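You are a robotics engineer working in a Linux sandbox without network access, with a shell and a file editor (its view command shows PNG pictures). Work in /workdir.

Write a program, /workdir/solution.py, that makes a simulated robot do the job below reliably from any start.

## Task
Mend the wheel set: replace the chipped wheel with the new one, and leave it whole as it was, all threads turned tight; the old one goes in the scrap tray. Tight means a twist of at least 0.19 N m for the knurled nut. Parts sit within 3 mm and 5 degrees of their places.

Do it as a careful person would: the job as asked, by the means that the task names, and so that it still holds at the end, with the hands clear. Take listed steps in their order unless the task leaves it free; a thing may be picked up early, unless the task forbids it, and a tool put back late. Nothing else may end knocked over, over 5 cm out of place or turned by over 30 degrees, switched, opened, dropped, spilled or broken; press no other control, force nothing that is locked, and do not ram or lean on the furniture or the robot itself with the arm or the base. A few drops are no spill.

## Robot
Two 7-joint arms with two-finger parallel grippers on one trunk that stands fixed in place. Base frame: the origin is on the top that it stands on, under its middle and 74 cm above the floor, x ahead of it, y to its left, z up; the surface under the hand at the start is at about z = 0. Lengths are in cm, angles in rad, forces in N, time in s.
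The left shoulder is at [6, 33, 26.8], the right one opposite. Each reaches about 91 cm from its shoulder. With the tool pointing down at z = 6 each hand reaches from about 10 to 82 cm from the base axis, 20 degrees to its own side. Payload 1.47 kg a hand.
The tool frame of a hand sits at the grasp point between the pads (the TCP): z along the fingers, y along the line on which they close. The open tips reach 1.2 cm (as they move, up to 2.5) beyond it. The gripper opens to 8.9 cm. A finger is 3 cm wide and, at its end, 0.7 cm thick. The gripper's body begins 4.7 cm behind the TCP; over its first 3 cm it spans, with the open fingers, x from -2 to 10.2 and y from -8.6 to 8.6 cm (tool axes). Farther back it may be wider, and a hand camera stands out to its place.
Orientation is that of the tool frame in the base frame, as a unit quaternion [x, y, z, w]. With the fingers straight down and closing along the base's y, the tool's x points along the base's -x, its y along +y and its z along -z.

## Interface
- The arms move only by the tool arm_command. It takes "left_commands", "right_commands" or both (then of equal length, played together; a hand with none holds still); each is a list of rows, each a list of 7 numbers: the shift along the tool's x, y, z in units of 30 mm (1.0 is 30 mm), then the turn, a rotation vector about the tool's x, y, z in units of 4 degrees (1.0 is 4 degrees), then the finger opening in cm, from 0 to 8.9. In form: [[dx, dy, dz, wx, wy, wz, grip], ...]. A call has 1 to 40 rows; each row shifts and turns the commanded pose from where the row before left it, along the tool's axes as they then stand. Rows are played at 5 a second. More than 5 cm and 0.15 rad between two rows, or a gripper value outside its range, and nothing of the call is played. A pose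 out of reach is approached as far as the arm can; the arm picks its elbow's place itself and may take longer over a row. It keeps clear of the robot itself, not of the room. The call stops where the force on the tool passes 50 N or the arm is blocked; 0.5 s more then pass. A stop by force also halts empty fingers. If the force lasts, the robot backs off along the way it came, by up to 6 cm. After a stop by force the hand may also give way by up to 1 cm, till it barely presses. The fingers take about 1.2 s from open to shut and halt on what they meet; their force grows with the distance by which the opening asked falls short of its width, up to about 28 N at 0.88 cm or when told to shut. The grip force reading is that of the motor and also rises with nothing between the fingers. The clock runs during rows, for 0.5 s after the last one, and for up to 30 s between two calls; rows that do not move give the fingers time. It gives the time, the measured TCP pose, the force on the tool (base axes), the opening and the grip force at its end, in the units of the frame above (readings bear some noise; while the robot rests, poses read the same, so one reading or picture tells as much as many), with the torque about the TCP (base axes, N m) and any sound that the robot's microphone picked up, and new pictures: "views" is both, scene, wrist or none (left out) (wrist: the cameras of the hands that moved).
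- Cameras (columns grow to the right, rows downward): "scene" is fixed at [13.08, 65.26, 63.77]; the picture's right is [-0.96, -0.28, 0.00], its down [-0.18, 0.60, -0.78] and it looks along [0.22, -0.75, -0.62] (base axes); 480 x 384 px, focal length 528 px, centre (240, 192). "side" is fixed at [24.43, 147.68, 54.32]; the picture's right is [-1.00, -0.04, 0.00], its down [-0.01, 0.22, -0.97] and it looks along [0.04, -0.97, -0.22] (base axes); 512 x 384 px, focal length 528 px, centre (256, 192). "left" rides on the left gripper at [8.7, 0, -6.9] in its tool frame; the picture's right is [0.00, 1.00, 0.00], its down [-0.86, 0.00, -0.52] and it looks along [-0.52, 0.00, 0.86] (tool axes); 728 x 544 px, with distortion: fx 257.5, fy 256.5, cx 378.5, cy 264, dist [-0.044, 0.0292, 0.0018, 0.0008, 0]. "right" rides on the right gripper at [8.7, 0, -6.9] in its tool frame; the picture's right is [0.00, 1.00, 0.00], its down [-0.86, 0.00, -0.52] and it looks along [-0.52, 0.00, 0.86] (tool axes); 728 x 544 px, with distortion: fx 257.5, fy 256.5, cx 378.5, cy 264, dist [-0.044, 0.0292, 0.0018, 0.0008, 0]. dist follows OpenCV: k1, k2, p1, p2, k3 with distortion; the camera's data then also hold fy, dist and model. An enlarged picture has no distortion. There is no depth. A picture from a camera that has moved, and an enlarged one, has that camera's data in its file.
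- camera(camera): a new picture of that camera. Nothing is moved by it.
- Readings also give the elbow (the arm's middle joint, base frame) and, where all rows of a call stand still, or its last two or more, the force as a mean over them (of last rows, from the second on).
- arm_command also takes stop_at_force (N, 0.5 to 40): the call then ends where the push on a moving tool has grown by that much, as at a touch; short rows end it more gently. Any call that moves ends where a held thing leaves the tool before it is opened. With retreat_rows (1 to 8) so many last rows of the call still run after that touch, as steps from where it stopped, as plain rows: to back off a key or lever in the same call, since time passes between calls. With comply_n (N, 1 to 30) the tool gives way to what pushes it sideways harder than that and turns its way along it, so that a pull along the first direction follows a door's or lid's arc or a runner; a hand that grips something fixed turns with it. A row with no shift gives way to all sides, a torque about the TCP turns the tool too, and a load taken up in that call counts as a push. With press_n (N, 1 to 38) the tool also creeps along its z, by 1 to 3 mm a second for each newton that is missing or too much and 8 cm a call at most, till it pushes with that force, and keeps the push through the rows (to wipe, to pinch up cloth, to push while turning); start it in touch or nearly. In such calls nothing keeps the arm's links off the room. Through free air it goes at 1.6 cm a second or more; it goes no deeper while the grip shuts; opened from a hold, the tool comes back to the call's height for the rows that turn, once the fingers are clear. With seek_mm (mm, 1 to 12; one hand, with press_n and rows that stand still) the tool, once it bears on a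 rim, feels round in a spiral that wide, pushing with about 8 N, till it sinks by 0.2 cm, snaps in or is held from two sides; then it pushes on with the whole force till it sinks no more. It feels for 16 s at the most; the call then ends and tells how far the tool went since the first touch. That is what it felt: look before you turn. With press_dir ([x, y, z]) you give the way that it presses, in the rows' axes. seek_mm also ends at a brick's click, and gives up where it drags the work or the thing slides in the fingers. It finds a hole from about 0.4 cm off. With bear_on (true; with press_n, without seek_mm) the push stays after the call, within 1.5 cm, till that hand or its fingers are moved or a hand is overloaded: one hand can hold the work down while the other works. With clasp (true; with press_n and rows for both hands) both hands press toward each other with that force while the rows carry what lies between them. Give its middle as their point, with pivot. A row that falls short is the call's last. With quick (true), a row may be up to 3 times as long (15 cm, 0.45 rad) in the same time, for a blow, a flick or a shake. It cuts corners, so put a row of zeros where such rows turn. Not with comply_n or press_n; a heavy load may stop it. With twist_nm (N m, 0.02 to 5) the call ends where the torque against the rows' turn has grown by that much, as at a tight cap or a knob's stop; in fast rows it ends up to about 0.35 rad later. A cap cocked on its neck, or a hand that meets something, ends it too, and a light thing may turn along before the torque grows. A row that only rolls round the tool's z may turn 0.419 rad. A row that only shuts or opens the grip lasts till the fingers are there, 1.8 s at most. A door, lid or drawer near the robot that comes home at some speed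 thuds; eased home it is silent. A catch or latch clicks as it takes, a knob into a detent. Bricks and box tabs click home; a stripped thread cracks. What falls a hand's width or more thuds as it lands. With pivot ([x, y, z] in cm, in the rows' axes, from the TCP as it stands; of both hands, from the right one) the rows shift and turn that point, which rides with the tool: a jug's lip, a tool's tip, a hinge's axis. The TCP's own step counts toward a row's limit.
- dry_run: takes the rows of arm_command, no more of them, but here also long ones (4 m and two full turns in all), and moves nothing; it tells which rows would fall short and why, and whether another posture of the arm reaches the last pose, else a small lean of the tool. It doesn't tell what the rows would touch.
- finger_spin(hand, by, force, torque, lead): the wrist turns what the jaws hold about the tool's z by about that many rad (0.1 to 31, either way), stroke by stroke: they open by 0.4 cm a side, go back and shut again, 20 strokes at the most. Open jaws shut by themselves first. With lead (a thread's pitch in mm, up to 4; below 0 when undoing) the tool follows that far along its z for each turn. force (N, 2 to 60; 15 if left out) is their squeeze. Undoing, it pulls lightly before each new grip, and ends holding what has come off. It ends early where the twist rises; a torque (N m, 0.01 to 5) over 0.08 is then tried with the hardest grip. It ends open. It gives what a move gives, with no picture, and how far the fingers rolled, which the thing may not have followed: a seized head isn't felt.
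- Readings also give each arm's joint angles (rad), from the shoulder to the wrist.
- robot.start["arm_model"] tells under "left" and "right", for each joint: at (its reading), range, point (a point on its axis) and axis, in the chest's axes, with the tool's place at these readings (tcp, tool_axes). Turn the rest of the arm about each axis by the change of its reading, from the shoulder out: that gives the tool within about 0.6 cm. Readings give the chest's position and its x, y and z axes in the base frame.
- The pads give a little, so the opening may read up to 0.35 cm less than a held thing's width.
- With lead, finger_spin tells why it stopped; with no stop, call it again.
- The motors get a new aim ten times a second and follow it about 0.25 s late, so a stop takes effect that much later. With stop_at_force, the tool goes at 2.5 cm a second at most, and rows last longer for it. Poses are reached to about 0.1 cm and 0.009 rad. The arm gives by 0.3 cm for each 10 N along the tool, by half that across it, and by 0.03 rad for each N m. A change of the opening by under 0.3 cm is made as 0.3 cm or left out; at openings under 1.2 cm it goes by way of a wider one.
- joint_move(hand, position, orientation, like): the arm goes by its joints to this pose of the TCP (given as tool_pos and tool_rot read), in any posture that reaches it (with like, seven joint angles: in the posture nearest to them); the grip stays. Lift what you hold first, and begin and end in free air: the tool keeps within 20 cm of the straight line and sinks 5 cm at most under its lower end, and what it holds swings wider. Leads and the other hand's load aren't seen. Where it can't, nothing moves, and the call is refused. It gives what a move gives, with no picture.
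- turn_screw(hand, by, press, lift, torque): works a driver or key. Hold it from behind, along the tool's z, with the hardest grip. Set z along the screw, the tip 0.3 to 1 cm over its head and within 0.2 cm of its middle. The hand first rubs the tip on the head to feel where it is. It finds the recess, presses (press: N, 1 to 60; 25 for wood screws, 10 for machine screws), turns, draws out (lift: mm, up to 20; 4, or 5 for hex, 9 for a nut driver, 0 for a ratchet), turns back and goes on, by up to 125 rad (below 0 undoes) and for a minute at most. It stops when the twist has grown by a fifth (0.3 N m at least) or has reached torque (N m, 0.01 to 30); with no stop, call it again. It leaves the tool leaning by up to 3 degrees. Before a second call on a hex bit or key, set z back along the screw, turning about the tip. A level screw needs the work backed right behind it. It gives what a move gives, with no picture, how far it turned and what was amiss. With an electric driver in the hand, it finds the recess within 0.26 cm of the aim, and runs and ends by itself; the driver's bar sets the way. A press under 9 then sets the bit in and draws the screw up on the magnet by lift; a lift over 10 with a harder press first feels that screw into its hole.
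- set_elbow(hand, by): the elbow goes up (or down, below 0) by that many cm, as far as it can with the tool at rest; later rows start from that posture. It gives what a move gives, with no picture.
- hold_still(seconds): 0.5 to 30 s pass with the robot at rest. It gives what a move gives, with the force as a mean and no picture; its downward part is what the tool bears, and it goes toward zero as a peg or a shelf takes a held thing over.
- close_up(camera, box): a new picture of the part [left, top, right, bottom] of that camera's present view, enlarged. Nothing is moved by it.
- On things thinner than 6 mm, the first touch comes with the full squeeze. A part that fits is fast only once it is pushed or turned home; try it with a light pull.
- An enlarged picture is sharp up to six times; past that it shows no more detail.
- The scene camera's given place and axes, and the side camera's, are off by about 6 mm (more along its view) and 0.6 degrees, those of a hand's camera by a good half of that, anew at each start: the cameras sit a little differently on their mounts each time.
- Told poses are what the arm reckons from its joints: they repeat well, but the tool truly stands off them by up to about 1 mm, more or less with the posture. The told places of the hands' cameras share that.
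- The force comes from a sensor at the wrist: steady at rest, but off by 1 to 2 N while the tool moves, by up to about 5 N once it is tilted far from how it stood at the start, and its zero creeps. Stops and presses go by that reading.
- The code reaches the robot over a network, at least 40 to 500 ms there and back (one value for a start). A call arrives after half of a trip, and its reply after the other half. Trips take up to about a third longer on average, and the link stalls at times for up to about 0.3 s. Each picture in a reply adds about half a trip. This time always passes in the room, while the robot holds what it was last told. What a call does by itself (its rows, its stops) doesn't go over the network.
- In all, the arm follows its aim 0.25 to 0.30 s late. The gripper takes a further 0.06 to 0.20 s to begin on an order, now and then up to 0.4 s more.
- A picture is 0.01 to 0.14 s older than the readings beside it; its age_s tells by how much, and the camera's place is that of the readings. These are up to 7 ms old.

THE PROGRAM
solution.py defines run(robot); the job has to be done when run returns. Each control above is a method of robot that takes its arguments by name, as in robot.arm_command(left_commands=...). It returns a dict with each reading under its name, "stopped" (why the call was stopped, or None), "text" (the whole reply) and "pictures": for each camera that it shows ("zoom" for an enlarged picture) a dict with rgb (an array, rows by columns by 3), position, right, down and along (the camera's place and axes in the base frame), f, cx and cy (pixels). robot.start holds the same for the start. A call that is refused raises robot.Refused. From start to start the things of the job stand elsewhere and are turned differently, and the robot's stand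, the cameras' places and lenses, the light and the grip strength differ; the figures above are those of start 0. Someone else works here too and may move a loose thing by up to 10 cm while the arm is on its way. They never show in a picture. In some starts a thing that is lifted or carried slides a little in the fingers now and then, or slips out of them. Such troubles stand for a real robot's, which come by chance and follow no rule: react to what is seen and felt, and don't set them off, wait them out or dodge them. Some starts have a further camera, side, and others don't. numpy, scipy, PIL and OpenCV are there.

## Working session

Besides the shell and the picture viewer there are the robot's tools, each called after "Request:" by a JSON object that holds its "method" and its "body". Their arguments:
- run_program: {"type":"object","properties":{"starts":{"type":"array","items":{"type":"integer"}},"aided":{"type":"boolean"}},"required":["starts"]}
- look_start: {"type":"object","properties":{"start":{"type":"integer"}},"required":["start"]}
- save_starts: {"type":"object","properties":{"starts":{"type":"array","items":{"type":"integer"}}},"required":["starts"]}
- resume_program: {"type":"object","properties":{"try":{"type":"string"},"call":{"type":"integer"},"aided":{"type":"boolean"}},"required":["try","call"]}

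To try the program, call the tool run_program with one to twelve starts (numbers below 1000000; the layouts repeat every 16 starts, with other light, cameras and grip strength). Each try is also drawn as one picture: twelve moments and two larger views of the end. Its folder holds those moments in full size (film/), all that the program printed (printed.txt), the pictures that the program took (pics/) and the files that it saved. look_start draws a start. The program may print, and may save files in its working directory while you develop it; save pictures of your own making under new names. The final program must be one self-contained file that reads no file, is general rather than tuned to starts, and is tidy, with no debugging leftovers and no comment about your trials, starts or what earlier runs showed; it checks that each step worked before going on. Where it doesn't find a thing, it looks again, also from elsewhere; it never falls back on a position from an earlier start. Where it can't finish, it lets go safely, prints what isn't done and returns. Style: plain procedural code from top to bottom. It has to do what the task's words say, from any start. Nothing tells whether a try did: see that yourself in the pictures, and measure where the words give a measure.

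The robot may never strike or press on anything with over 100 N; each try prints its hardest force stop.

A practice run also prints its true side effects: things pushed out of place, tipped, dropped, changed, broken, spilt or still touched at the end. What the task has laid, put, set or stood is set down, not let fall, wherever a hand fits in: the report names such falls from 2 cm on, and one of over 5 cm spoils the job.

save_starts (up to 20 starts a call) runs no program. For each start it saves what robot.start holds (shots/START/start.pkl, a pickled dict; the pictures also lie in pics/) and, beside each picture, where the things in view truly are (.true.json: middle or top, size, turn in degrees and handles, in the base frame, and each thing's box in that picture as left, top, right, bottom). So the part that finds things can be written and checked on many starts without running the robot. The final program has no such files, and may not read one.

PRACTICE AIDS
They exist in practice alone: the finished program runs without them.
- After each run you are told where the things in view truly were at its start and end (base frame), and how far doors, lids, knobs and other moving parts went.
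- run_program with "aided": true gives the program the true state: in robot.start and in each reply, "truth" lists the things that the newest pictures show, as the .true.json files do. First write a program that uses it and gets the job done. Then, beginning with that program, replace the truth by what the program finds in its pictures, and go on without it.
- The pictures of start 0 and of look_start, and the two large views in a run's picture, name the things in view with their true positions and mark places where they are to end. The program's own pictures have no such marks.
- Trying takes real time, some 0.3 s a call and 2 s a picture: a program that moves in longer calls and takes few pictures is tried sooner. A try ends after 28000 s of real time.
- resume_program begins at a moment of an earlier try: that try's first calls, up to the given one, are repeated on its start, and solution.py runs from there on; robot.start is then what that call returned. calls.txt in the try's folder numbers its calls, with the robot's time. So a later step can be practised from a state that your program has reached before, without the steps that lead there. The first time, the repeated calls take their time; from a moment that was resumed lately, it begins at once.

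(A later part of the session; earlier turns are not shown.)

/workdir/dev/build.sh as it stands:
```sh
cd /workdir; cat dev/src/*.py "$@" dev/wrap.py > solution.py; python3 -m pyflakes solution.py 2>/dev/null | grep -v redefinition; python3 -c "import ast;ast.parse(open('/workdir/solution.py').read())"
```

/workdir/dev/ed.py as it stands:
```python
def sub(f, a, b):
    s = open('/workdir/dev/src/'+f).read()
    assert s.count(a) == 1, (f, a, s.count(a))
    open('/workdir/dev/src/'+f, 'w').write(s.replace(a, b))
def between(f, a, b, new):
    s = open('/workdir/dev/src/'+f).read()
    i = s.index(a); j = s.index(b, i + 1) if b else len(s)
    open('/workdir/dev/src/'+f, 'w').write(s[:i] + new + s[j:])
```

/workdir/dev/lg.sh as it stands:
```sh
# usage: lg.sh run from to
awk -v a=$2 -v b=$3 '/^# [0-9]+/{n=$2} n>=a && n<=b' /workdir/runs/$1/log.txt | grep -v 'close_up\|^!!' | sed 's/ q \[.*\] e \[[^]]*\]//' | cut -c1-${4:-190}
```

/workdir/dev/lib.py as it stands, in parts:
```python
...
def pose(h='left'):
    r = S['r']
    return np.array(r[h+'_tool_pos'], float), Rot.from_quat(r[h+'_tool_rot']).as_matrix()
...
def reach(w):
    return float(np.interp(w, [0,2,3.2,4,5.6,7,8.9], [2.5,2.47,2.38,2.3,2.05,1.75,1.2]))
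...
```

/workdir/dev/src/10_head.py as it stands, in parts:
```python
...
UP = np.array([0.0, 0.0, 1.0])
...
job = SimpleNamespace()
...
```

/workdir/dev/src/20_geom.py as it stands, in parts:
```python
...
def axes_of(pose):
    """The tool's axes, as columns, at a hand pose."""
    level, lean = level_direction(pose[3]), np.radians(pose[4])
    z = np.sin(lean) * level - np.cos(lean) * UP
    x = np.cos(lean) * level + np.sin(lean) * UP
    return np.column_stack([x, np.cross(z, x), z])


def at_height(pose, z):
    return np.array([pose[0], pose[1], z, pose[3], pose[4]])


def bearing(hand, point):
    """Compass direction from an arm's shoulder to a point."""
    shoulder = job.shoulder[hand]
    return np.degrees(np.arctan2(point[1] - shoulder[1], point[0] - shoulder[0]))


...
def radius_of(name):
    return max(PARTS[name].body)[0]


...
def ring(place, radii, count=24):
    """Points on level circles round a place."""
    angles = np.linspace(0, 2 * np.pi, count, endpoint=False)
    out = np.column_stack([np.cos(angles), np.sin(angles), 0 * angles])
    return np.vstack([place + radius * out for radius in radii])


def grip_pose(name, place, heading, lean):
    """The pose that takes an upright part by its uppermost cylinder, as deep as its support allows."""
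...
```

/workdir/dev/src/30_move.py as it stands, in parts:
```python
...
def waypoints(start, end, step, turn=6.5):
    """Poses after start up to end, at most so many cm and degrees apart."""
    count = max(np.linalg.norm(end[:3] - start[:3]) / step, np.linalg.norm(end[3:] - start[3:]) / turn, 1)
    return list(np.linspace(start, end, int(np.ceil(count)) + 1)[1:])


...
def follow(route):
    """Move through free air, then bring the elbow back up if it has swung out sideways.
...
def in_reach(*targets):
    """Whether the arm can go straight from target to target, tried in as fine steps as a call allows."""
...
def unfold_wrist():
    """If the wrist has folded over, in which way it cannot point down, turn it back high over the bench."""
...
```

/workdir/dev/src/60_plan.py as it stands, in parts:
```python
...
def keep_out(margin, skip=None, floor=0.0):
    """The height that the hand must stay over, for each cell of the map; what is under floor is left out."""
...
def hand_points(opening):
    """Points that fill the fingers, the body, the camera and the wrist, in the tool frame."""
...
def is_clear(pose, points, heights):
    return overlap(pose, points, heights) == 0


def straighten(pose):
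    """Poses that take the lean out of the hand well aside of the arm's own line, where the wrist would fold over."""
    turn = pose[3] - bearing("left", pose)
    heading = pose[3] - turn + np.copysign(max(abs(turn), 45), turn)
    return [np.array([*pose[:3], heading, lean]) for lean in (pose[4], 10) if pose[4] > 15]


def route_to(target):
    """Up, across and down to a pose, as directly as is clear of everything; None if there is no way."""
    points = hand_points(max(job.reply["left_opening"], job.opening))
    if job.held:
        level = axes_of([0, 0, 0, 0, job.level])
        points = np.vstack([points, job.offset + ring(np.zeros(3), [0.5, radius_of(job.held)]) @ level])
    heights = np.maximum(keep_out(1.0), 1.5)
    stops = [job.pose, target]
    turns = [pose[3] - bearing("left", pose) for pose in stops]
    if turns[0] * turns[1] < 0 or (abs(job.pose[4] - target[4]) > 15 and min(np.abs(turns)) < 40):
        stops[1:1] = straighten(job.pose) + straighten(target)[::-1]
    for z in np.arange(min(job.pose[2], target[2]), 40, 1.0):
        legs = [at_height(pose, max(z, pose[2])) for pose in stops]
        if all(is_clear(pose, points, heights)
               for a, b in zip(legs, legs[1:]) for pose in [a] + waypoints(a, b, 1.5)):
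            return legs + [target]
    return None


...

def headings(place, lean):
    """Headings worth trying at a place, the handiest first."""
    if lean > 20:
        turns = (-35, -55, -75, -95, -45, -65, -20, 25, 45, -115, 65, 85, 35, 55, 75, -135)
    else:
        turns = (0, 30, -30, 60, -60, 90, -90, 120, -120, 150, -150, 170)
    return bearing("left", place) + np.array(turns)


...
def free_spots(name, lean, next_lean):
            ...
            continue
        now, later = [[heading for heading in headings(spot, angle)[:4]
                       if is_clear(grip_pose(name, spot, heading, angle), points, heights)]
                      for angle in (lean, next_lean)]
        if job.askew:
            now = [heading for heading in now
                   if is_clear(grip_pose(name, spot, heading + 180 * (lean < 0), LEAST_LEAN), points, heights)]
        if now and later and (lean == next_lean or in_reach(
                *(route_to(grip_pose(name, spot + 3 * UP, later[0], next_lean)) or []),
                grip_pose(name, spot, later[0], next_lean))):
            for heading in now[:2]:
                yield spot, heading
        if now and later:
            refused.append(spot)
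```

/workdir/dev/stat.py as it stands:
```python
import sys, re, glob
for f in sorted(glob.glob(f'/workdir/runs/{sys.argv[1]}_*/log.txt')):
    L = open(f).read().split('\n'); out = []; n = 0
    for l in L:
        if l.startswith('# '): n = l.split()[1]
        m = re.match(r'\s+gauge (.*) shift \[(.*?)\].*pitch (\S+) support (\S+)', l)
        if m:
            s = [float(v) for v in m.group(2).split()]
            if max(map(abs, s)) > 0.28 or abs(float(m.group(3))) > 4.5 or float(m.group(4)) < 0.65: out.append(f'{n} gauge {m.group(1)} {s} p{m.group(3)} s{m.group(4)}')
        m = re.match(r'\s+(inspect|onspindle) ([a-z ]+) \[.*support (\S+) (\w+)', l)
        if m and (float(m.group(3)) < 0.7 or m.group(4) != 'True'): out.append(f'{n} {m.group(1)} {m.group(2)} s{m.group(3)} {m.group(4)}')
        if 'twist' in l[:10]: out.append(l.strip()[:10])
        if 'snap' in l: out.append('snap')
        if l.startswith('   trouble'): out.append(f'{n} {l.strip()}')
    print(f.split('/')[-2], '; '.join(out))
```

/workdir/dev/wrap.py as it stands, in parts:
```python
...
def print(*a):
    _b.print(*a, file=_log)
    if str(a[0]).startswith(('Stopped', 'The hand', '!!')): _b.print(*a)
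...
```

Request:
{"method": "run_program", "body": {"starts": [177,179,180,181,182,183,184,185,187,189,190,191]}}

```text
start 177: the program ran to its end; ended at 803 s after 437 calls; force stops 0; side effects: none; picture: runs/032_start177/film.png
truly, at the start (base frame, cm): new wheel middle [32.7, -25.3, 0.8], turned 74.0 degrees; short spacer middle [21.0, -20.0, 5.0], turned -90.0 degrees; white wheel middle [21.0, -20.0, 6.4], turned -90.0 degrees; long spacer middle [21.0, -20.0, 8.2], turned -90.0 degrees; green wheel middle [21.0, -20.0, 10.0], turned -90.0 degrees; clamping flange middle [21.0, -20.0, 11.6], turned -90.0 degrees; knurled nut middle [21.0, -20.0, 13.3], turned -90.0 degrees; thread cap middle [21.0, -20.0, 15.2], turned -90.0 degrees; chipped wheel middle [21.0, -20.0, 3.6], turned -90.0 degrees; scrap tray top [22.0, 0.0, 0.4], turned -90.0 degrees; leaflet middle [56.4, -25.5, 13.3], turned -108.0 degrees; scrap tray middle [22.0, 0.0, 1.4], turned -90.0 degrees
truly, at the end (base frame, cm): new wheel middle [21.0, -20.0, 3.6], turned 63.0 degrees; short spacer middle [21.0, -20.0, 5.0], turned -90.0 degrees; white wheel middle [21.0, -20.0, 6.4], turned -90.0 degrees; long spacer middle [21.0, -20.0, 8.2], turned -89.0 degrees; green wheel middle [21.0, -20.0, 10.0], turned -110.0 degrees; clamping flange middle [21.0, -20.0, 11.6], turned -90.0 degrees; knurled nut middle [21.0, -20.0, 13.3], turned 94.0 degrees; thread cap middle [21.0, -20.0, 15.2], turned -34.0 degrees; chipped wheel middle [22.1, 0.1, 1.2], turned -140.0 degrees; scrap tray top [22.0, 0.0, 0.4], turned -90.0 degrees; scrap tray middle [22.0, 0.0, 1.4], turned -90.0 degrees; leaflet middle [56.4, -25.5, 13.3], turned -108.0 degrees
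!! 375 screw_down_nut<put_on nut stopped in row 15 : the torque grew by the amount asked; the commanded pose is now the measured one

start 179: the program ran to its end; ended at 734 s after 414 calls; force stops 0; side effects: none; picture: runs/032_start179/film.png
truly, at the start (base frame, cm): new wheel middle [12.9, -23.2, 0.8], turned -68.0 degrees; white wheel middle [21.0, -10.0, 6.4], turned -90.0 degrees; long spacer middle [21.0, -10.0, 8.2], turned -90.0 degrees; green wheel middle [21.0, -10.0, 10.0], turned -90.0 degrees; clamping flange middle [21.0, -10.0, 11.6], turned -90.0 degrees; knurled nut middle [21.0, -10.0, 13.3], turned -90.0 degrees; thread cap middle [21.0, -10.0, 15.2], turned -90.0 degrees; chipped wheel middle [21.0, -10.0, 3.6], turned -90.0 degrees; scrap tray top [22.0, 10.0, 0.4], turned -90.0 degrees; leaflet middle [48.2, -7.5, 13.3], turned -79.0 degrees; dressing stick carton middle [53.0, -57.0, 3.0], turned -83.0 degrees; scrap tray middle [22.0, 10.0, 1.4], turned -90.0 degrees
truly, at the end (base frame, cm): new wheel middle [21.0, -10.0, 3.6], turned -16.0 degrees; short spacer middle [21.0, -10.0, 5.0], turned -90.0 degrees; white wheel middle [21.0, -10.0, 6.4], turned 152.0 degrees; long spacer middle [21.0, -10.0, 8.2], turned -91.0 degrees; green wheel middle [21.0, -10.0, 10.0], turned -99.0 degrees; clamping flange middle [21.0, -10.0, 11.6], turned -90.0 degrees; knurled nut middle [21.0, -10.0, 13.3], turned 70.0 degrees; thread cap middle [21.0, -10.0, 15.2], turned -90.0 degrees; chipped wheel middle [22.0, 9.9, 1.2], turned -135.0 degrees; scrap tray top [22.0, 10.0, 0.4], turned -90.0 degrees; leaflet middle [48.2, -7.5, 13.3], turned -79.0 degrees; scrap tray middle [22.0, 10.0, 1.4], turned -90.0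 degrees
!! 377 screw_down_nut<put_on nut stopped in row 15 : the torque grew by the amount asked; the commanded pose is now the measured one

start 180: the program ran to its end; ended at 783 s after 445 calls; force stops 0; side effects: none; picture: runs/032_start180/film.png
truly, at the start (base frame, cm): new wheel middle [23.7, -23.1, 0.8], turned 59.0 degrees; white wheel middle [21.0, -10.0, 6.4], turned -90.0 degrees; long spacer middle [21.0, -10.0, 8.2], turned -90.0 degrees; green wheel middle [21.0, -10.0, 10.0], turned -90.0 degrees; clamping flange middle [21.0, -10.0, 11.6], turned -90.0 degrees; knurled nut middle [21.0, -10.0, 13.3], turned -90.0 degrees; thread cap middle [21.0, -10.0, 15.2], turned -90.0 degrees; chipped wheel middle [21.0, -10.0, 3.6], turned -90.0 degrees; scrap tray top [22.0, 10.0, 0.4], turned -90.0 degrees; dressing stick carton middle [53.0, -57.0, 3.0], turned -83.0 degrees; leaflet middle [54.5, -22.4, 13.3], turned -100.0 degrees; scrap tray middle [22.0, 10.0, 1.4], turned -90.0 degrees
truly, at the end (base frame, cm): new wheel middle [21.0, -10.0, 3.6], turned 156.0 degrees; white wheel middle [21.0, -10.0, 6.4], turned -113.0 degrees; long spacer middle [21.0, -10.0, 8.2], turned -90.0 degrees; green wheel middle [21.0, -10.0, 10.0], turned -91.0 degrees; clamping flange middle [21.0, -10.0, 11.6], turned -135.0 degrees; knurled nut middle [21.0, -10.0, 13.3], turned 54.0 degrees; thread cap middle [21.0, -10.0, 15.2], turned -34.0 degrees; chipped wheel middle [22.0, 9.7, 1.2], turned -134.0 degrees; scrap tray top [22.0, 10.0, 0.4], turned -90.0 degrees; scrap tray middle [22.0, 10.0, 1.4], turned -90.0 degrees; leaflet middle [54.5, -22.4, 13.3], turned -100.0 degrees
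!! 192 follow<travel<spindle_heading new wheel stopped in row 5 : the held thing left the tool; the commanded pose is now the measured one
!! 386 screw_down_nut<put_on nut stopped in row 15 : the torque grew by the amount asked; the commanded pose is now the measured one
!! 429 feel_for_hole<work_down<slide_on cap stopped in row 2 : it sank and bears again, or is held from two sides; the commanded pose is now the

start 181: the program ran to its end; ended at 712 s after 398 calls; force stops 0; side effects: none; picture: runs/032_start181/film.png
truly, at the start (base frame, cm): new wheel middle [25.7, -13.1, 0.8], turned -143.0 degrees; short spacer middle [16.0, -15.0, 5.0], turned -90.0 degrees; white wheel middle [16.0, -15.0, 6.4], turned -90.0 degrees; long spacer middle [16.0, -15.0, 8.2], turned -90.0 degrees; green wheel middle [16.0, -15.0, 10.0], turned -90.0 degrees; clamping flange middle [16.0, -15.0, 11.6], turned -90.0 degrees; knurled nut middle [16.0, -15.0, 13.3], turned -90.0 degrees; thread cap middle [16.0, -15.0, 15.2], turned -90.0 degrees; chipped wheel middle [16.0, -15.0, 3.6], turned -90.0 degrees; scrap tray top [17.0, 5.0, 0.4], turned -90.0 degrees; leaflet middle [46.5, -13.9, 13.3], turned -82.0 degrees
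truly, at the end (base frame, cm): new wheel middle [16.0, -15.0, 3.6], turned -135.0 degrees; short spacer middle [16.0, -15.0, 5.0], turned -109.0 degrees; white wheel middle [16.0, -15.0, 6.4], turned -89.0 degrees; long spacer middle [16.0, -15.0, 8.2], turned -16.0 degrees; green wheel middle [16.0, -15.0, 10.0], turned -110.0 degrees; clamping flange middle [16.0, -15.0, 11.6], turned -89.0 degrees; knurled nut middle [16.0, -15.0, 13.3], turned 127.0 degrees; thread cap middle [16.0, -15.0, 15.2], turned -100.0 degrees; chipped wheel middle [16.9, 5.0, 1.2], turned -118.0 degrees; scrap tray top [17.0, 5.0, 0.4], turned -90.0 degrees; scrap tray middle [17.0, 5.0, 1.4], turned -90.0 degrees; leaflet middle [46.5, -13.9, 13.3], turned -82.0 degrees
!! 348 screw_down_nut<put_on nut stopped in row 15 : the torque grew by the amount asked; the commanded pose is now the measured one
!! 383 feel_for_hole<work_down<slide_on cap stopped in row 2 : it sank and bears again, or is held from two sides; the commanded pose is now the

start 182: the program ran to its end; ended at 761 s after 390 calls; force stops 0; side effects: none; picture: runs/032_start182/film.png
truly, at the start (base frame, cm): new wheel middle [27.3, -22.7, 0.8], turned -70.0 degrees; white wheel middle [21.0, -10.0, 6.4], turned -90.0 degrees; long spacer middle [21.0, -10.0, 8.2], turned -90.0 degrees; green wheel middle [21.0, -10.0, 10.0], turned -90.0 degrees; clamping flange middle [21.0, -10.0, 11.6], turned -90.0 degrees; knurled nut middle [21.0, -10.0, 13.3], turned -90.0 degrees; thread cap middle [21.0, -10.0, 15.2], turned -90.0 degrees; chipped wheel middle [21.0, -10.0, 3.6], turned -90.0 degrees; scrap tray top [22.0, 10.0, 0.4], turned -90.0 degrees; dressing stick carton middle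 [53.0, -57.0, 3.0], turned -83.0 degrees; scrap tray middle [22.0, 10.0, 1.4], turned -90.0 degrees; leaflet middle [61.0, -1.0, 13.3], turned -92.0 degrees
truly, at the end (base frame, cm): new wheel middle [21.0, -10.0, 3.6], turned -51.0 degrees; white wheel middle [21.0, -10.0, 6.4], turned -91.0 degrees; long spacer middle [21.0, -10.0, 8.2], turned -144.0 degrees; green wheel middle [21.0, -10.0, 10.0], turned -90.0 degrees; clamping flange middle [21.0, -10.0, 11.6], turned -86.0 degrees; knurled nut middle [21.0, -10.0, 13.3], turned 70.0 degrees; thread cap middle [21.0, -10.0, 15.2], turned -87.0 degrees; chipped wheel middle [21.4, 10.0, 1.2], turned -136.0 degrees; scrap tray top [22.0, 10.0, 0.4], turned -90.0 degrees; scrap tray middle [22.0, 10.0, 1.4], turned -90.0 degrees
!! 350 screw_down_nut<put_on nut stopped in row 15 : the torque grew by the amount asked; the commanded pose is now the measured one
!! 374 feel_for_hole<work_down<slide_on cap stopped in row 2 : it sank and bears again, or is held from two sides; the commanded pose is now the

start 183: the program ran to its end; ended at 684 s after 369 calls; force stops 0; side effects: none; picture: runs/032_start183/film.png
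truly, at the start (base frame, cm): new wheel middle [8.9, -14.0, 0.8], turned 57.0 degrees; white wheel middle [21.0, -10.0, 6.4], turned -90.0 degrees; long spacer middle [21.0, -10.0, 8.2], turned -90.0 degrees; green wheel middle [21.0, -10.0, 10.0], turned -90.0 degrees; clamping flange middle [21.0, -10.0, 11.6], turned -90.0 degrees; knurled nut middle [21.0, -10.0, 13.3], turned -90.0 degrees; thread cap middle [21.0, -10.0, 15.2], turned -90.0 degrees; chipped wheel middle [21.0, -10.0, 3.6], turned -90.0 degrees; scrap tray top [22.0, 10.0, 0.4], turned -90.0 degrees; leaflet middle [45.2, 1.5, 13.3], turned -90.0 degrees; scrap tray middle [22.0, 10.0, 1.4], turned -90.0 degrees
truly, at the end (base frame, cm): new wheel middle [21.0, -10.0, 3.6], turned 153.0 degrees; short spacer middle [21.0, -10.0, 5.0], turned -91.0 degrees; white wheel middle [21.0, -10.0, 6.4], turned -90.0 degrees; long spacer middle [21.0, -10.0, 8.2], turned -91.0 degrees; green wheel middle [21.0, -10.0, 10.0], turned -90.0 degrees; clamping flange middle [21.0, -10.0, 11.6], turned -90.0 degrees; knurled nut middle [21.0, -10.0, 13.3], turned 67.0 degrees; thread cap middle [21.0, -10.0, 15.2], turned -91.0 degrees; chipped wheel middle [22.2, 9.7, 1.2], turned 6.0 degrees; scrap tray top [22.0, 10.0, 0.4], turned -90.0 degrees; leaflet middle [45.2, 1.5, 13.3], turned -90.0 degrees; scrap tray middle [22.0, 10.0, 1.4], turned -90.0 degrees
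!! 333 screw_down_nut<put_on nut stopped in row 15 : the torque grew by the amount asked; the commanded pose is now the measured one

start 184: the program ran to its end; ended at 790 s after 379 calls; force stops 0; side effects: none; picture: runs/032_start184/film.png
truly, at the start (base frame, cm): new wheel middle [24.8, -9.9, 0.8], turned 106.0 degrees; white wheel middle [16.0, -15.0, 6.4], turned -90.0 degrees; long spacer middle [16.0, -15.0, 8.2], turned -90.0 degrees; green wheel middle [16.0, -15.0, 10.0], turned -90.0 degrees; clamping flange middle [16.0, -15.0, 11.6], turned -90.0 degrees; knurled nut middle [16.0, -15.0, 13.3], turned -90.0 degrees; thread cap middle [16.0, -15.0, 15.2], turned -90.0 degrees; chipped wheel middle [16.0, -15.0, 3.6], turned -90.0 degrees; scrap tray top [17.0, 5.0, 0.4], turned -90.0 degrees; leaflet middle [45.2, -9.3, 13.3], turned -101.0 degrees; scrap tray middle [17.0, 5.0, 1.4], turned -90.0 degrees; dressing stick carton middle [48.0, -62.0, 3.0], turned -83.0 degrees
truly, at the end (base frame, cm): new wheel middle [16.0, -15.0, 3.6], turned 113.0 degrees; white wheel middle [16.0, -15.0, 6.4], turned -89.0 degrees; long spacer middle [16.0, -15.0, 8.2], turned -90.0 degrees; green wheel middle [16.0, -15.0, 10.0], turned -90.0 degrees; clamping flange middle [16.0, -15.0, 11.6], turned -33.0 degrees; knurled nut middle [16.0, -15.0, 13.3], turned 130.0 degrees; thread cap middle [16.0, -15.0, 15.2], turned -90.0 degrees; chipped wheel middle [17.4, 4.8, 1.2], turned -120.0 degrees; scrap tray top [17.0, 5.0, 0.4], turned -90.0 degrees; scrap tray middle [17.0, 5.0, 1.4], turned -90.0 degrees; leaflet middle [45.2, -9.3, 13.3], turned -101.0 degrees
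!! 344 screw_down_nut<put_on nut stopped in row 15 : the torque grew by the amount asked; the commanded pose is now the measured one

start 185: the program ran to its end; ended at 817 s after 377 calls; force stops 0; side effects: none; picture: runs/032_start185/film.png
truly, at the start (base frame, cm): new wheel middle [30.2, -20.4, 0.8], turned 67.0 degrees; short spacer middle [16.0, -15.0, 5.0], turned -90.0 degrees; white wheel middle [16.0, -15.0, 6.4], turned -90.0 degrees; long spacer middle [16.0, -15.0, 8.2], turned -90.0 degrees; green wheel middle [16.0, -15.0, 10.0], turned -90.0 degrees; clamping flange middle [16.0, -15.0, 11.6], turned -90.0 degrees; knurled nut middle [16.0, -15.0, 13.3], turned -90.0 degrees; thread cap middle [16.0, -15.0, 15.2], turned -90.0 degrees; chipped wheel middle [16.0, -15.0, 3.6], turned -90.0 degrees; scrap tray top [17.0, 5.0, 0.4], turned -90.0 degrees; leaflet middle [51.5, -15.9, 13.3], turned -100.0 degrees; scrap tray middle [17.0, 5.0, 1.4], turned -90.0 degrees
truly, at the end (base frame, cm): new wheel middle [16.0, -15.0, 3.6], turned 54.0 degrees; short spacer middle [16.0, -15.0, 5.0], turned -88.0 degrees; white wheel middle [16.0, -15.0, 6.4], turned -90.0 degrees; long spacer middle [16.0, -15.0, 8.2], turned -89.0 degrees; green wheel middle [16.0, -15.0, 10.0], turned -86.0 degrees; clamping flange middle [16.0, -15.0, 11.6], turned -90.0 degrees; knurled nut middle [16.0, -15.0, 13.3], turned 128.0 degrees; thread cap middle [16.0, -15.0, 15.2], turned -91.0 degrees; chipped wheel middle [17.0, 4.7, 1.2], turned -120.0 degrees; scrap tray top [17.0, 5.0, 0.4], turned -90.0 degrees; scrap tray middle [17.0, 5.0, 1.4], turned -90.0 degrees; leaflet middle [51.5, -15.9, 13.3], turned -100.0 degrees
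!! 339 screw_down_nut<put_on nut stopped in row 15 : the torque grew by the amount asked; the commanded pose is now the measured one
!! 361 feel_for_hole<work_down<slide_on cap stopped in row 2 : it sank and bears again, or is held from two sides; the commanded pose is now the

start 187: the program ran to its end; ended at 756 s after 363 calls; force stops 0; side effects: none; picture: runs/032_start187/film.png
truly, at the start (base frame, cm): new wheel middle [22.1, -24.6, 0.8], turned 177.0 degrees; short spacer middle [21.0, -10.0, 5.0], turned -90.0 degrees; white wheel middle [21.0, -10.0, 6.4], turned -90.0 degrees; long spacer middle [21.0, -10.0, 8.2], turned -90.0 degrees; green wheel middle [21.0, -10.0, 10.0], turned -90.0 degrees; clamping flange middle [21.0, -10.0, 11.6], turned -90.0 degrees; knurled nut middle [21.0, -10.0, 13.3], turned -90.0 degrees; thread cap middle [21.0, -10.0, 15.2], turned -90.0 degrees; chipped wheel middle [21.0, -10.0, 3.6], turned -90.0 degrees; scrap tray top [22.0, 10.0, 0.4], turned -90.0 degrees; leaflet middle [44.2, 3.4, 13.3], turned -89.0 degrees; dressing stick carton middle [53.0, -57.0, 3.0], turned -83.0 degrees
truly, at the end (base frame, cm): new wheel middle [21.0, -10.0, 3.6], turned 101.0 degrees; short spacer middle [21.0, -10.0, 5.0], turned -92.0 degrees; white wheel middle [21.0, -10.0, 6.4], turned -90.0 degrees; long spacer middle [21.0, -10.0, 8.2], turned -90.0 degrees; green wheel middle [21.0, -10.0, 10.0], turned -93.0 degrees; clamping flange middle [21.0, -10.0, 11.6], turned -90.0 degrees; knurled nut middle [21.0, -10.0, 13.3], turned 68.0 degrees; thread cap middle [21.0, -10.0, 15.2], turned -89.0 degrees; chipped wheel middle [22.0, 10.2, 1.2], turned 5.0 degrees; scrap tray top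 [22.0, 10.0, 0.4], turned -90.0 degrees; leaflet middle [44.2, 3.4, 13.3], turned -89.0 degrees; scrap tray middle [22.0, 10.0, 1.4], turned -90.0 degrees
!! 325 screw_down_nut<put_on nut stopped in row 15 : the torque grew by the amount asked; the commanded pose is now the measured one

start 189: the program ran to its end; ended at 649 s after 381 calls; force stops 0; side effects: none; picture: runs/032_start189/film.png
truly, at the start (base frame, cm): new wheel middle [32.2, -24.3, 0.8], turned 104.0 degrees; short spacer middle [21.0, -15.0, 5.0], turned -90.0 degrees; white wheel middle [21.0, -15.0, 6.4], turned -90.0 degrees; long spacer middle [21.0, -15.0, 8.2], turned -90.0 degrees; green wheel middle [21.0, -15.0, 10.0], turned -90.0 degrees; clamping flange middle [21.0, -15.0, 11.6], turned -90.0 degrees; knurled nut middle [21.0, -15.0, 13.3], turned -90.0 degrees; thread cap middle [21.0, -15.0, 15.2], turned -90.0 degrees; chipped wheel middle [21.0, -15.0, 3.6], turned -90.0 degrees; scrap tray top [22.0, 5.0, 0.4], turned -90.0 degrees; scrap tray middle [22.0, 5.0, 1.4], turned -90.0 degrees; leaflet middle [59.0, -9.4, 13.3], turned -100.0 degrees
truly, at the end (base frame, cm): new wheel middle [21.0, -15.0, 3.6], turned 97.0 degrees; short spacer middle [21.0, -15.0, 5.0], turned -91.0 degrees; white wheel middle [21.0, -15.0, 6.4], turned -90.0 degrees; long spacer middle [21.0, -15.0, 8.2], turned -92.0 degrees; green wheel middle [21.0, -15.0, 10.0], turned -90.0 degrees; clamping flange middle [21.0, -15.0, 11.6], turned -91.0 degrees; knurled nut middle [21.0, -15.0, 13.3], turned 65.0 degrees; thread cap middle [21.0, -15.0, 15.2], turned -89.0 degrees; chipped wheel middle [22.0, 5.2, 1.2], turned -137.0 degrees; scrap tray top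 [22.0, 5.0, 0.4], turned -90.0 degrees; scrap tray middle [22.0, 5.0, 1.4], turned -90.0 degrees; leaflet middle [59.0, -9.4, 13.3], turned -100.0 degrees
!! 345 screw_down_nut<put_on nut stopped in row 15 : the torque grew by the amount asked; the commanded pose is now the measured one

start 190: the program ran to its end; ended at 703 s after 402 calls; force stops 0; side effects: none; picture: runs/032_start190/film.png
truly, at the start (base frame, cm): new wheel middle [26.9, -35.3, 0.8], turned 84.0 degrees; white wheel middle [21.0, -15.0, 6.4], turned -90.0 degrees; long spacer middle [21.0, -15.0, 8.2], turned -90.0 degrees; green wheel middle [21.0, -15.0, 10.0], turned -90.0 degrees; clamping flange middle [21.0, -15.0, 11.6], turned -90.0 degrees; knurled nut middle [21.0, -15.0, 13.3], turned -90.0 degrees; thread cap middle [21.0, -15.0, 15.2], turned -90.0 degrees; chipped wheel middle [21.0, -15.0, 3.6], turned -90.0 degrees; scrap tray top [22.0, 5.0, 0.4], turned -90.0 degrees; leaflet middle [53.9, -19.1, 13.3], turned -107.0 degrees; scrap tray middle [22.0, 5.0, 1.4], turned -90.0 degrees
truly, at the end (base frame, cm): new wheel middle [21.0, -15.0, 3.6], turned 20.0 degrees; short spacer middle [21.0, -15.0, 5.0], turned -92.0 degrees; white wheel middle [21.0, -15.0, 6.4], turned -91.0 degrees; long spacer middle [21.0, -15.0, 8.2], turned -91.0 degrees; green wheel middle [21.0, -15.0, 10.0], turned -90.0 degrees; clamping flange middle [21.0, -15.0, 11.6], turned -110.0 degrees; knurled nut middle [21.0, -15.0, 13.3], turned 66.0 degrees; thread cap middle [21.0, -15.0, 15.2], turned -90.0 degrees; chipped wheel middle [21.7, 5.2, 1.2], turned -138.0 degrees; scrap tray top [22.0, 5.0, 0.4], turned -90.0 degrees; scrap tray middle [22.0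, 5.0, 1.4], turned -90.0 degrees; leaflet middle [53.9, -19.1, 13.3], turned -107.0 degrees
!! 366 screw_down_nut<put_on nut stopped in row 15 : the torque grew by the amount asked; the commanded pose is now the measured one

start 191: the program ran to its end; ended at 627 s after 361 calls; force stops 0; side effects: none; picture: runs/032_start191/film.png
truly, at the start (base frame, cm): new wheel middle [28.5, -25.5, 0.8], turned 3.0 degrees; white wheel middle [21.0, -10.0, 6.4], turned -90.0 degrees; long spacer middle [21.0, -10.0, 8.2], turned -90.0 degrees; green wheel middle [21.0, -10.0, 10.0], turned -90.0 degrees; clamping flange middle [21.0, -10.0, 11.6], turned -90.0 degrees; knurled nut middle [21.0, -10.0, 13.3], turned -90.0 degrees; thread cap middle [21.0, -10.0, 15.2], turned -90.0 degrees; chipped wheel middle [21.0, -10.0, 3.6], turned -90.0 degrees; scrap tray top [22.0, 10.0, 0.4], turned -90.0 degrees; dressing stick carton middle [53.0, -57.0, 3.0], turned -83.0 degrees; leaflet middle [58.3, -17.4, 13.3], turned -93.0 degrees
truly, at the end (base frame, cm): new wheel middle [21.0, -10.0, 3.6], turned 21.0 degrees; short spacer middle [21.0, -10.0, 5.0], turned -91.0 degrees; white wheel middle [21.0, -10.0, 6.4], turned -111.0 degrees; long spacer middle [21.0, -10.0, 8.2], turned -90.0 degrees; green wheel middle [21.0, -10.0, 10.0], turned -91.0 degrees; clamping flange middle [21.0, -10.0, 11.6], turned -91.0 degrees; knurled nut middle [21.0, -10.0, 13.3], turned 70.0 degrees; thread cap middle [21.0, -10.0, 15.2], turned -59.0 degrees; chipped wheel middle [22.3, 10.0, 1.2], turned -134.0 degrees; scrap tray top [22.0, 10.0, 0.4], turned -90.0 degrees; scrap tray middle [22.0, 10.0, 1.4], turned -90.0 degrees; leaflet middle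 [58.3, -17.4, 13.3], turned -93.0 degrees
!! 325 screw_down_nut<put_on nut stopped in row 15 : the torque grew by the amount asked; the commanded pose is now the measured one
```

```bash
cd /workdir; python3 dev/stat.py 032; for r in runs/032_start*; do echo "$r: $(grep 'work_down cap\|sought\|work_down nut' $r/log.txt | awk '{printf "%s-%s:%s ", $1,$2,$5}')"; done; cp solution.py dev/good_v032.py
```

```text
032_start177 twisted ov; twisted ov; twisted ov; twisted ov; 263 trouble the hand cannot reach the long spacer's place on the spindle; 275 trouble the hand cannot get at the long spacer; twisted ov; twist 0.33; 383 inspect cap s0.28 False; snap
032_start179 twisted ov; 202 onspindle new wheel s0.63 True; twisted ov; 232 inspect white wheel s0.36 True; twisted ov; twisted ov; twisted ov; twisted ov; twisted ov; twisted ov; twist 0.32; snap
032_start180 192 trouble the new wheel slipped out of the hand; 216 trouble the hand cannot reach the new wheel's place on the spindle; 240 onspindle new wheel s0.58 True; twisted ov; 272 gauge white wheel [-0.19, 0.01, 0.29] p1.0 s0.98; twisted ov; twisted ov; 281 onspindle white wheel s0.69 True; twisted ov; twisted ov; twisted ov; twisted ov; twist 0.33; 399 inspect cap s0.19 False; snap
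032_start181 twisted ov; twisted ov; twisted ov; twist 0.32; 366 inspect cap s0.03 False; snap
032_start182 twisted ov; twisted ov; 274 inspect flange s0.24 True; twist 0.32; snap
032_start183 twisted ov; twisted ov; twist 0.33; snap
032_start184 106 onspindle green wheel s0.69 True; 134 onspindle white wheel s0.68 True; twisted ov; twisted ov; 232 onspindle white wheel s0.69 True; 267 inspect flange s0.13 True; twist 0.33; snap
032_start185 twisted ov; twisted ov; 251 inspect green wheel s0.08 True; twist 0.33; snap
032_start187 243 gauge long spacer [-0.3, -0.09, 0.34] p0.1 s0.55; twist 0.32; snap
032_start189 167 onspindle chipped wheel s0.69 True; twisted ov; twisted ov; twisted ov; twisted ov; twisted ov; twisted ov; twisted ov; twisted ov; twist 0.35; snap
032_start190 184 inspect new wheel s0.11 True; twisted ov; twisted ov; twist 0.33; snap
032_start191 twisted ov; 233 onspindle white wheel s0.64 True; twist 0.32; snap
runs/032_start177: work_down-nut:-0.03 work_down-cap:-0.10 
runs/032_start179: work_down-nut:-0.02 work_down-cap:-0.09 
runs/032_start180: work_down-nut:1.68 sought-nut:-0.10 work_down-cap:0.80 sought-cap:-0.04 
runs/032_start181: work_down-nut:0.02 work_down-cap:0.75 sought-cap:-0.07 
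runs/032_start182: work_down-nut:0.08 work_down-cap:0.77 sought-cap:-0.01 
runs/032_start183: work_down-nut:-0.01 work_down-cap:-0.08 
runs/032_start184: work_down-nut:-0.01 work_down-cap:-0.05 
runs/032_start185: work_down-nut:0.02 work_down-cap:0.75 sought-cap:-0.05 
runs/032_start187: work_down-nut:0.05 work_down-cap:-0.01 
runs/032_start189: work_down-nut:0.04 work_down-cap:-0.00 
runs/032_start190: work_down-nut:0.02 work_down-cap:-0.04 
runs/032_start191: work_down-nut:0.07 work_down-cap:-0.06 
```

```bash
cd /workdir; sh dev/lg.sh 032_start177 246 292 230
```

```text
   inspect long spacer [ 25.92 -31.8    0.  ] axis [-0. -0.  1.] ev 17.5 support 0.97 True
# 247 pick_up<fetch<put_on t473 [26.67, -31.64, 5.39] az-168/45 F [-0.2, -0.7, -0.1] Tz -0.04 o 4.93 0.0  
# 248 pick_up<fetch<put_on t475 [26.65, -31.6, 2.87] az-168/45 F [0.1, -0.6, -0.1] Tz -0.05 o 4.93 0.1  
# 249 set_fingers<take_hold<pick_up t477 [26.64, -31.58, 2.87] az-168/45 F [-0.2, -0.4, -0.4] Tz -0.02 o 3.19 28.2  
# 250 rise<pick_up<fetch t478 [26.63, -31.65, 5.36] az-168/45 F [0.1, -0.2, -1.1] Tz -0.02 o 3.19 28.3  
# 251 dry NO in_reach<travel<spindle_heading left hand would fall short: row 4 (row 4: the arm is stretched; short by 2.2 cm and 0.0 rad; another posture of the arm reaches th
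# 252 dry NO in_reach<travel<spindle_heading left hand would fall short: row 4 (row 4: the arm is stretched; short by 2.2 cm and 0.0 rad; another posture of the arm reaches th
# 253 dry NO in_reach<travel<spindle_heading left hand would fall short: row 4 (row 4: the arm is stretched; short by 2.2 cm and 0.0 rad; another posture of the arm reaches th
# 254 dry NO in_reach<travel<spindle_heading left hand would fall short: row 4 (row 4: the arm is stretched; short by 2.2 cm and 0.0 rad; another posture of the arm reaches th
# 255 dry NO in_reach<travel<spindle_heading left hand would fall short: row 4 (row 4: the arm is stretched; short by 2.2 cm and 0.0 rad; another posture of the arm reaches th
# 256 dry NO in_reach<travel<spindle_heading left hand would fall short: row 4 (row 4: the arm is stretched; short by 2.2 cm and 0.0 rad; another posture of the arm reaches th
# 257 dry NO in_reach<travel<spindle_heading left hand would fall short: row 4 (row 4: the arm is stretched; short by 2.2 cm and 0.0 rad; another posture of the arm reaches th
# 258 dry NO in_reach<travel<spindle_heading left hand would fall short: row 3, 4, 5, 6, 7, 8, 9, 10, 11, 12, 13, 14, 15 (row 3: the arm is stretched; short by 1.2 cm and 0.0 
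# 259 dry NO in_reach<travel<spindle_heading left hand would fall short: row 3, 4, 5, 6, 7, 8, 9, 10, 11, 12, 13, 14, 15 (row 3: the arm is stretched; short by 1.2 cm and 0.0 
# 260 dry NO in_reach<travel<spindle_heading left hand would fall short: row 4 (row 4: the arm is stretched; short by 2.2 cm and 0.0 rad; another posture of the arm reaches th
# 261 dry NO in_reach<travel<spindle_heading left hand would fall short: row 3, 4 (row 3: the arm is stretched; short by 3.1 cm and 0.0 rad; another posture of the arm reaches
# 262 dry NO in_reach<travel<spindle_heading left hand would fall short: row 3, 4, 5, 6, 7, 8, 9, 10, 11, 12, 13, 14, 15 (row 3: the arm is stretched; short by 1.2 cm and 0.0 
# 263 dry NO in_reach<travel<spindle_heading left hand would fall short: row 4 (row 4: the arm is stretched; short by 2.2 cm and 0.0 rad; another posture of the arm reaches th
   trouble the hand cannot reach the long spacer's place on the spindle
# 265 follow<travel<set_down t485 [30.68, -21.63, 6.04] az-162/45 F [0.0, -0.5, -1.1] Tz -0.04 o 3.19 27.9  
   gauge long spacer shift [ 0.04  0.05 -0.1 ] world [0.02 0.06 0.1 ] pitch 1.3 support 0.92
# 267 feel_down<set_down<put_aside t488 [30.67, -21.63, 4.54] az-162/45 F [0.2, -0.3, 0.0] Tz -0.04 o 3.19 28.0 TOUCH 6 : 
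   set_down long spacer [ 30.   -21.88   1.77]
# 268 rise<set_down<put_aside t489 [30.61, -21.62, 6.56] az-162/45 F [0.3, -0.6, -1.3] Tz -0.05 o 3.19 27.9  
# 270 follow<travel<set_down t490 [30.63, -24.72, 6.02] az-162/45 F [0.2, -0.6, -0.6] Tz -0.04 o 3.19 27.7  
   gauge long spacer shift [-0.   -0.01  0.  ] world [ 0.   -0.01 -0.  ] pitch 1.3 support 0.91
# 272 feel_down<set_down<put_aside t494 [30.64, -24.74, 2.86] az-163/45 F [0.3, -0.6, 0.3] Tz -0.03 o 3.19 27.4 TOUCH 14  
   set_down long spacer [ 29.97 -25.     0.08]
# 273 set_fingers<let_go<set_down t496 [30.64, -24.74, 2.85] az-163/45 F [0.3, -0.5, -0.1] Tz -0.05 o 4.87 0.0  
# 274 rise<set_down<put_aside t497 [30.62, -24.67, 6.79] az-163/45 F [0.1, -0.4, -0.6] Tz -0.03 o 4.87 0.1  
   inspect long spacer [ 29.92 -24.98   0.  ] axis [-0. -0.  1.] ev 15.8 support 0.93 True
   trouble the hand cannot get at the long spacer
# 276 hold_still t500 [30.64, -24.69, 6.82] az-163/45 F [0.2, -0.3, -0.4] Tz -0.03 o 4.87 0.1  
# 277 recover t501 [30.64, -24.66, 11.92] az-163/45 F [0.0, -0.5, -0.5] Tz -0.04 o 4.87 0.1  
# 278 camera full_view<likely_places<search
   ranked [(0.79, [29.9, -25.0, 0.0])]
# 280 follow<travel<look_closer t509 [29.85, -25.04, 7.4] az-68/0 F [0.1, -0.5, -0.4] Tz 0.02 o 8.88 0.1  
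   inspect long spacer [ 29.95 -25.01  -0.  ] axis [-0.  0.  1.] ev 15.8 support 0.87 True
# 283 follow<travel<pick_up t515 [30.73, -24.83, 6.98] az-163/45 F [0.1, -0.6, 0.3] Tz -0.05 o 4.87 0.1  
   inspect long spacer [ 29.93 -24.99   0.  ] axis [-0. -0.  1.] ev 13.2 support 0.88 True
# 285 pick_up<fetch<put_on t517 [30.67, -24.71, 5.41] az-162/45 F [0.1, -0.6, -0.4] Tz -0.05 o 4.87 0.1  
# 286 pick_up<fetch<put_on t519 [30.7, -24.72, 2.91] az-163/45 F [-0.2, -0.4, 0.0] Tz -0.02 o 4.87 0.1  
# 287 set_fingers<take_hold<pick_up t521 [30.68, -24.75, 2.87] az-163/45 F [0.4, -0.4, -0.1] Tz -0.05 o 3.19 27.6  
# 288 rise<pick_up<fetch t522 [30.61, -24.71, 5.43] az-163/45 F [-0.3, -0.7, -1.2] Tz -0.05 o 3.19 28.1  
# 290 follow<travel<spindle_heading t526 [21.21, -19.12, 19.46] az-109/45 F [-0.2, -0.8, -0.8] Tz 0.0 o 3.19 28.0  
   gauge long spacer shift [-0.05 -0.01  0.03] world [ 0.02  0.01 -0.06] pitch 0.4 support 0.94
# 292 slide_on<put_on t527 [21.26, -19.29, 19.22] az-109/45 F [-0.2, -0.7, -1.1] Tz 0.0 o 3.19 28.6  
```

```bash
cd /workdir; sh dev/lg.sh 032_start180 186 240 230
```

```text
   inspect new wheel [ 23.78 -23.1   -0.  ] axis [0. 0. 1.] ev 34.8 support 1.00 True
# 187 pick_up<fetch<put_on t358 [24.32, -23.06, 5.18] az-168/45 F [0.9, 0.1, 0.6] Tz 0.01 o 7.33 0.0  
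# 188 pick_up<fetch<put_on t360 [24.29, -23.03, 2.63] az-168/45 F [0.9, 0.2, 0.8] Tz 0.02 o 7.33 0.0  
# 189 set_fingers<take_hold<pick_up t362 [24.3, -23.04, 2.66] az-168/45 F [0.9, 0.0, 0.8] Tz 0.0 o 5.56 27.1  
# 190 rise<pick_up<fetch t363 [24.32, -23.0, 5.12] az-168/45 F [1.2, 0.0, -0.5] Tz -0.01 o 5.56 27.1  
# 192 follow<travel<spindle_heading t365 [24.28, -23.04, 16.26] az-167/45 F [1.2, 0.5, 1.1] Tz 0.03 o 0.68 1.2 stopped in row 5 : the held thing left the tool; the commanded pose is now the measured one 
   trouble the new wheel slipped out of the hand
# 193 set_fingers<let_go<release t367 [24.29, -23.03, 16.27] az-167/45 F [1.0, 0.2, 0.6] Tz 0.01 o 7.27 0.0  
# 194 hold_still t369 [24.29, -23.03, 16.27] az-167/45 F [1.2, 0.4, 0.7] Tz 0.03 o 7.27 0.2  
# 195 recover t370 [24.29, -23.03, 16.27] az-167/45 F [1.1, 0.4, 0.7] Tz 0.03 o 7.27 0.0  
# 196 camera full_view<likely_places<search
   ranked [(0.86, [23.0, -22.0, 0.0])]
# 198 follow<travel<look_closer t377 [23.09, -21.89, 7.52] az-73/0 F [0.0, -0.2, 0.4] Tz 0.02 o 8.87 0.1  
   inspect new wheel [ 23.13 -21.96  -0.  ] axis [-0.  0.  1.] ev 20.2 support 0.80 True
# 201 follow<travel<pick_up t384 [23.56, -22.14, 6.58] az153/44 F [-0.3, 1.0, -0.1] Tz 0.1 o 7.27 0.1  
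   inspect new wheel [ 23.15 -21.91  -0.  ] axis [0. 0. 1.] ev 35.5 support 1.00 True
# 203 pick_up<fetch<put_on t385 [23.52, -22.0, 5.12] az152/44 F [-0.5, 1.2, -0.2] Tz 0.11 o 7.27 0.1  
# 204 pick_up<fetch<put_on t387 [23.63, -22.0, 2.72] az152/44 F [-0.4, 1.2, 0.2] Tz 0.11 o 7.27 0.0  
# 205 set_fingers<take_hold<pick_up t390 [23.6, -21.97, 2.72] az152/44 F [-0.4, 0.6, 0.1] Tz 0.07 o 5.56 27.7  
# 206 rise<pick_up<fetch t391 [23.61, -22.05, 5.18] az152/44 F [-0.4, 0.9, -1.1] Tz 0.07 o 5.56 27.2  
# 207 dry NO in_reach<travel<spindle_heading left hand would fall short: row 2, 3, 4 (row 2: the arm is stretched; short by 2.4 cm and 0.0 rad; another posture of the arm reac
# 208 dry NO in_reach<travel<spindle_heading left hand would fall short: row 2, 4 (row 2: the arm is stretched; short by 2.4 cm and 0.0 rad; another posture of the arm reaches
# 209 dry NO in_reach<travel<spindle_heading left hand would fall short: row 2, 4 (row 2: the arm is stretched; short by 2.4 cm and 0.0 rad; another posture of the arm reaches
# 210 dry NO in_reach<travel<spindle_heading left hand would fall short: row 2, 4 (row 2: the arm is stretched; short by 2.4 cm and 0.0 rad; another posture of the arm reaches
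# 211 dry NO in_reach<travel<spindle_heading left hand would fall short: row 2, 4 (row 2: the arm is stretched; short by 2.4 cm and 0.0 rad; another posture of the arm reaches
# 212 dry NO in_reach<travel<spindle_heading left hand would fall short: row 2, 4 (row 2: the arm is stretched; short by 2.4 cm and 0.0 rad; another posture of the arm reaches
# 213 dry NO in_reach<travel<spindle_heading left hand would fall short: row 2, 4 (row 2: the arm is stretched; short by 2.4 cm and 0.0 rad; another posture of the arm reaches
# 214 dry NO in_reach<travel<spindle_heading left hand would fall short: row 2, 3, 4 (row 2: the arm is stretched; short by 1.2 cm and 0.0 rad; another posture of the arm reac
# 215 dry NO in_reach<travel<spindle_heading left hand would fall short: row 1, 2, 3, 4, 5, 6, 7, 8 (row 1: the arm is stretched; short by 2.0 cm and 0.0 rad; another posture 
# 216 dry NO in_reach<travel<spindle_heading left hand would fall short: row 2, 3, 4 (row 2: the arm is stretched; short by 1.2 cm and 0.0 rad; another posture of the arm reac
   trouble the hand cannot reach the new wheel's place on the spindle
# 218 follow<travel<set_down t396 [25.46, -22.68, 5.88] az-166/45 F [0.9, -0.2, -0.1] Tz -0.02 o 5.53 26.2  
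# 219 set_elbow t397 [25.42, -22.76, 6.04] az-167/45 F [1.1, 0.1, -0.2] Tz 0.0 o 5.53 26.4  ['left hand out of reach, approached as far as the arm can: row 1']
   gauge new wheel shift [-0.25  0.13  0.16] world [ 0.03  0.14 -0.29] pitch 0.9 support 0.85
# 221 feel_down<set_down<put_aside t401 [25.48, -22.8, 2.99] az-166/44 F [0.6, 0.4, 0.8] Tz 0.01 o 5.53 26.7 TOUCH 13  
   set_down new wheel [ 25.13 -22.92  -0.02]
# 222 set_fingers<let_go<set_down t402 [25.48, -22.8, 2.99] az-166/45 F [0.7, 0.0, 0.7] Tz 0.01 o 7.27 0.1  
# 223 rise<set_down<put_aside t403 [25.45, -22.68, 6.94] az-166/44 F [1.1, 0.0, 0.6] Tz -0.01 o 7.27 0.1  
   inspect new wheel [ 25.14 -22.96  -0.  ] axis [0. 0. 1.] ev 34.5 support 1.00 True
# 226 follow<travel<pick_up t405 [25.57, -22.79, 6.64] az-166/44 F [1.0, 0.2, 0.5] Tz 0.01 o 7.27 0.0  
   inspect new wheel [ 25.15 -22.96  -0.  ] axis [0. 0. 1.] ev 34.8 support 1.00 True
# 228 pick_up<fetch<put_on t406 [25.7, -22.83, 5.19] az-167/45 F [1.2, 0.0, 0.7] Tz -0.02 o 7.27 0.1  
# 229 pick_up<fetch<put_on t408 [25.66, -22.79, 2.7] az-166/45 F [1.3, 0.3, 0.3] Tz 0.02 o 7.27 0.0  
# 230 set_fingers<take_hold<pick_up t410 [25.67, -22.8, 2.73] az-166/45 F [1.2, 0.5, 0.9] Tz 0.02 o 5.53 27.2  
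# 231 rise<pick_up<fetch t412 [25.74, -22.79, 5.12] az-166/45 F [1.0, 0.3, -0.6] Tz 0.02 o 5.53 27.5  
# 233 follow<travel<spindle_heading t416 [21.18, -9.4, 19.33] az-106/45 F [2.4, -1.3, 1.1] Tz -0.26 o 5.53 28.0  
   gauge new wheel shift [-0.04 -0.    0.06] world [-0.   -0.01 -0.07] pitch 3.6 support 0.98
# 235 slide_on<put_on t417 [21.15, -9.42, 19.06] az-106/45 F [2.0, -1.3, 0.9] Tz -0.23 o 5.53 26.8  
# 236 feel_down<work_down<slide_on t425 [21.14, -9.51, 5.59] az-105/45 F [1.4, -0.8, 2.2] Tz -0.2 o 5.53 27.0 TOUCH 39  
   work_down new wheel over rest -0.01 [-0.6  0.5  1.3]
# 237 set_fingers<let_go<put_on t427 [21.14, -9.51, 5.59] az-105/45 F [1.8, -1.3, 1.6] Tz -0.2 o 7.27 0.2  
# 239 follow<travel<spindle_heading t429 [21.22, -9.44, 20.08] az-106/45 F [1.9, -1.5, 1.8] Tz -0.21 o 7.27 0.1  
   onspindle new wheel [ 20.97 -10.08   2.74] off [-0.08 -0.05 -0.06] support 0.58 True
== put_on short spacer
```

```bash
cd /workdir/dev; cp -r src src_v032; cat > e1.py <<'EOF'
from ed import *
between('60_plan.py', 'def route_to(target):', 'def headings(', '''def route_between(start, target):
    """Up, across and down from pose to pose, as directly as is clear of everything; empty if there is no way."""
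    points = hand_points(max(job.reply["left_opening"], job.opening))
    if job.held:
        level = axes_of([0, 0, 0, 0, job.level])
        points = np.vstack([points, job.offset + ring(np.zeros(3), [0.5, radius_of(job.held)]) @ level])
    heights = np.maximum(keep_out(1.0), 1.5)
    stops = [start, target]
    turns = [pose[3] - bearing("left", pose) for pose in stops]
    if turns[0] * turns[1] < 0 or (abs(start[4] - target[4]) > 15 and min(np.abs(turns)) < 40):
        stops[1:1] = straighten(start) + straighten(target)[::-1]
    for z in np.arange(min(start[2], target[2]), 40, 1.0):
        legs = [at_height(pose, max(z, pose[2])) for pose in stops]
        if all(is_clear(pose, points, heights)
               for a, b in zip(legs, legs[1:]) for pose in [a] + waypoints(a, b, 1.5)):
            return legs + [target]
    return []


def routes_to(target):
    """The most direct route to a pose, then ones that go part of the way low, where the arm reaches farther."""
    direct = route_between(job.pose, target)
    if direct:
        yield direct
    if len(direct) == 3 and direct[0][2] > job.pose[2] + 5:
        for share in (0.3, 0.6):
            low = route_between(job.pose, at_height(job.pose + share * (target - job.pose), job.pose[2]))[:-1]
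            rest = route_between(low[-1], target) if low else []
            if rest:
                yield low + rest


def travel(target, *onward):
    """Take the hand to a pose through free air, if it and the poses after it are in reach."""
    if not job.held and target[4] < job.pose[4]:
        unfold_wrist()
    route = next((route for route in routes_to(target) if in_reach(*route, *onward)), None)
    if route and len(route) > 3: print("   route", np.round(route, 1).tolist())  # DEV
    return route is not None and follow(route)


''')
sub('60_plan.py', '''                *(route_to(grip_pose(name, spot + 3 * UP, later[0], next_lean)) or []),
''', '''                *route_between(job.pose, grip_pose(name, spot + 3 * UP, later[0], next_lean)),
''')
sub('60_plan.py', '''            refused.append(spot)
''', '''            refused.append(spot)
            heights = keep_out(1.25)
''')
EOF
python3 e1.py; cd ..; grep -n 'route_to\b' dev/src/*.py; sh dev/build.sh; awk 'length>120' dev/src/*.py | grep -v 'DEV$'
```

```text
(no output)
```

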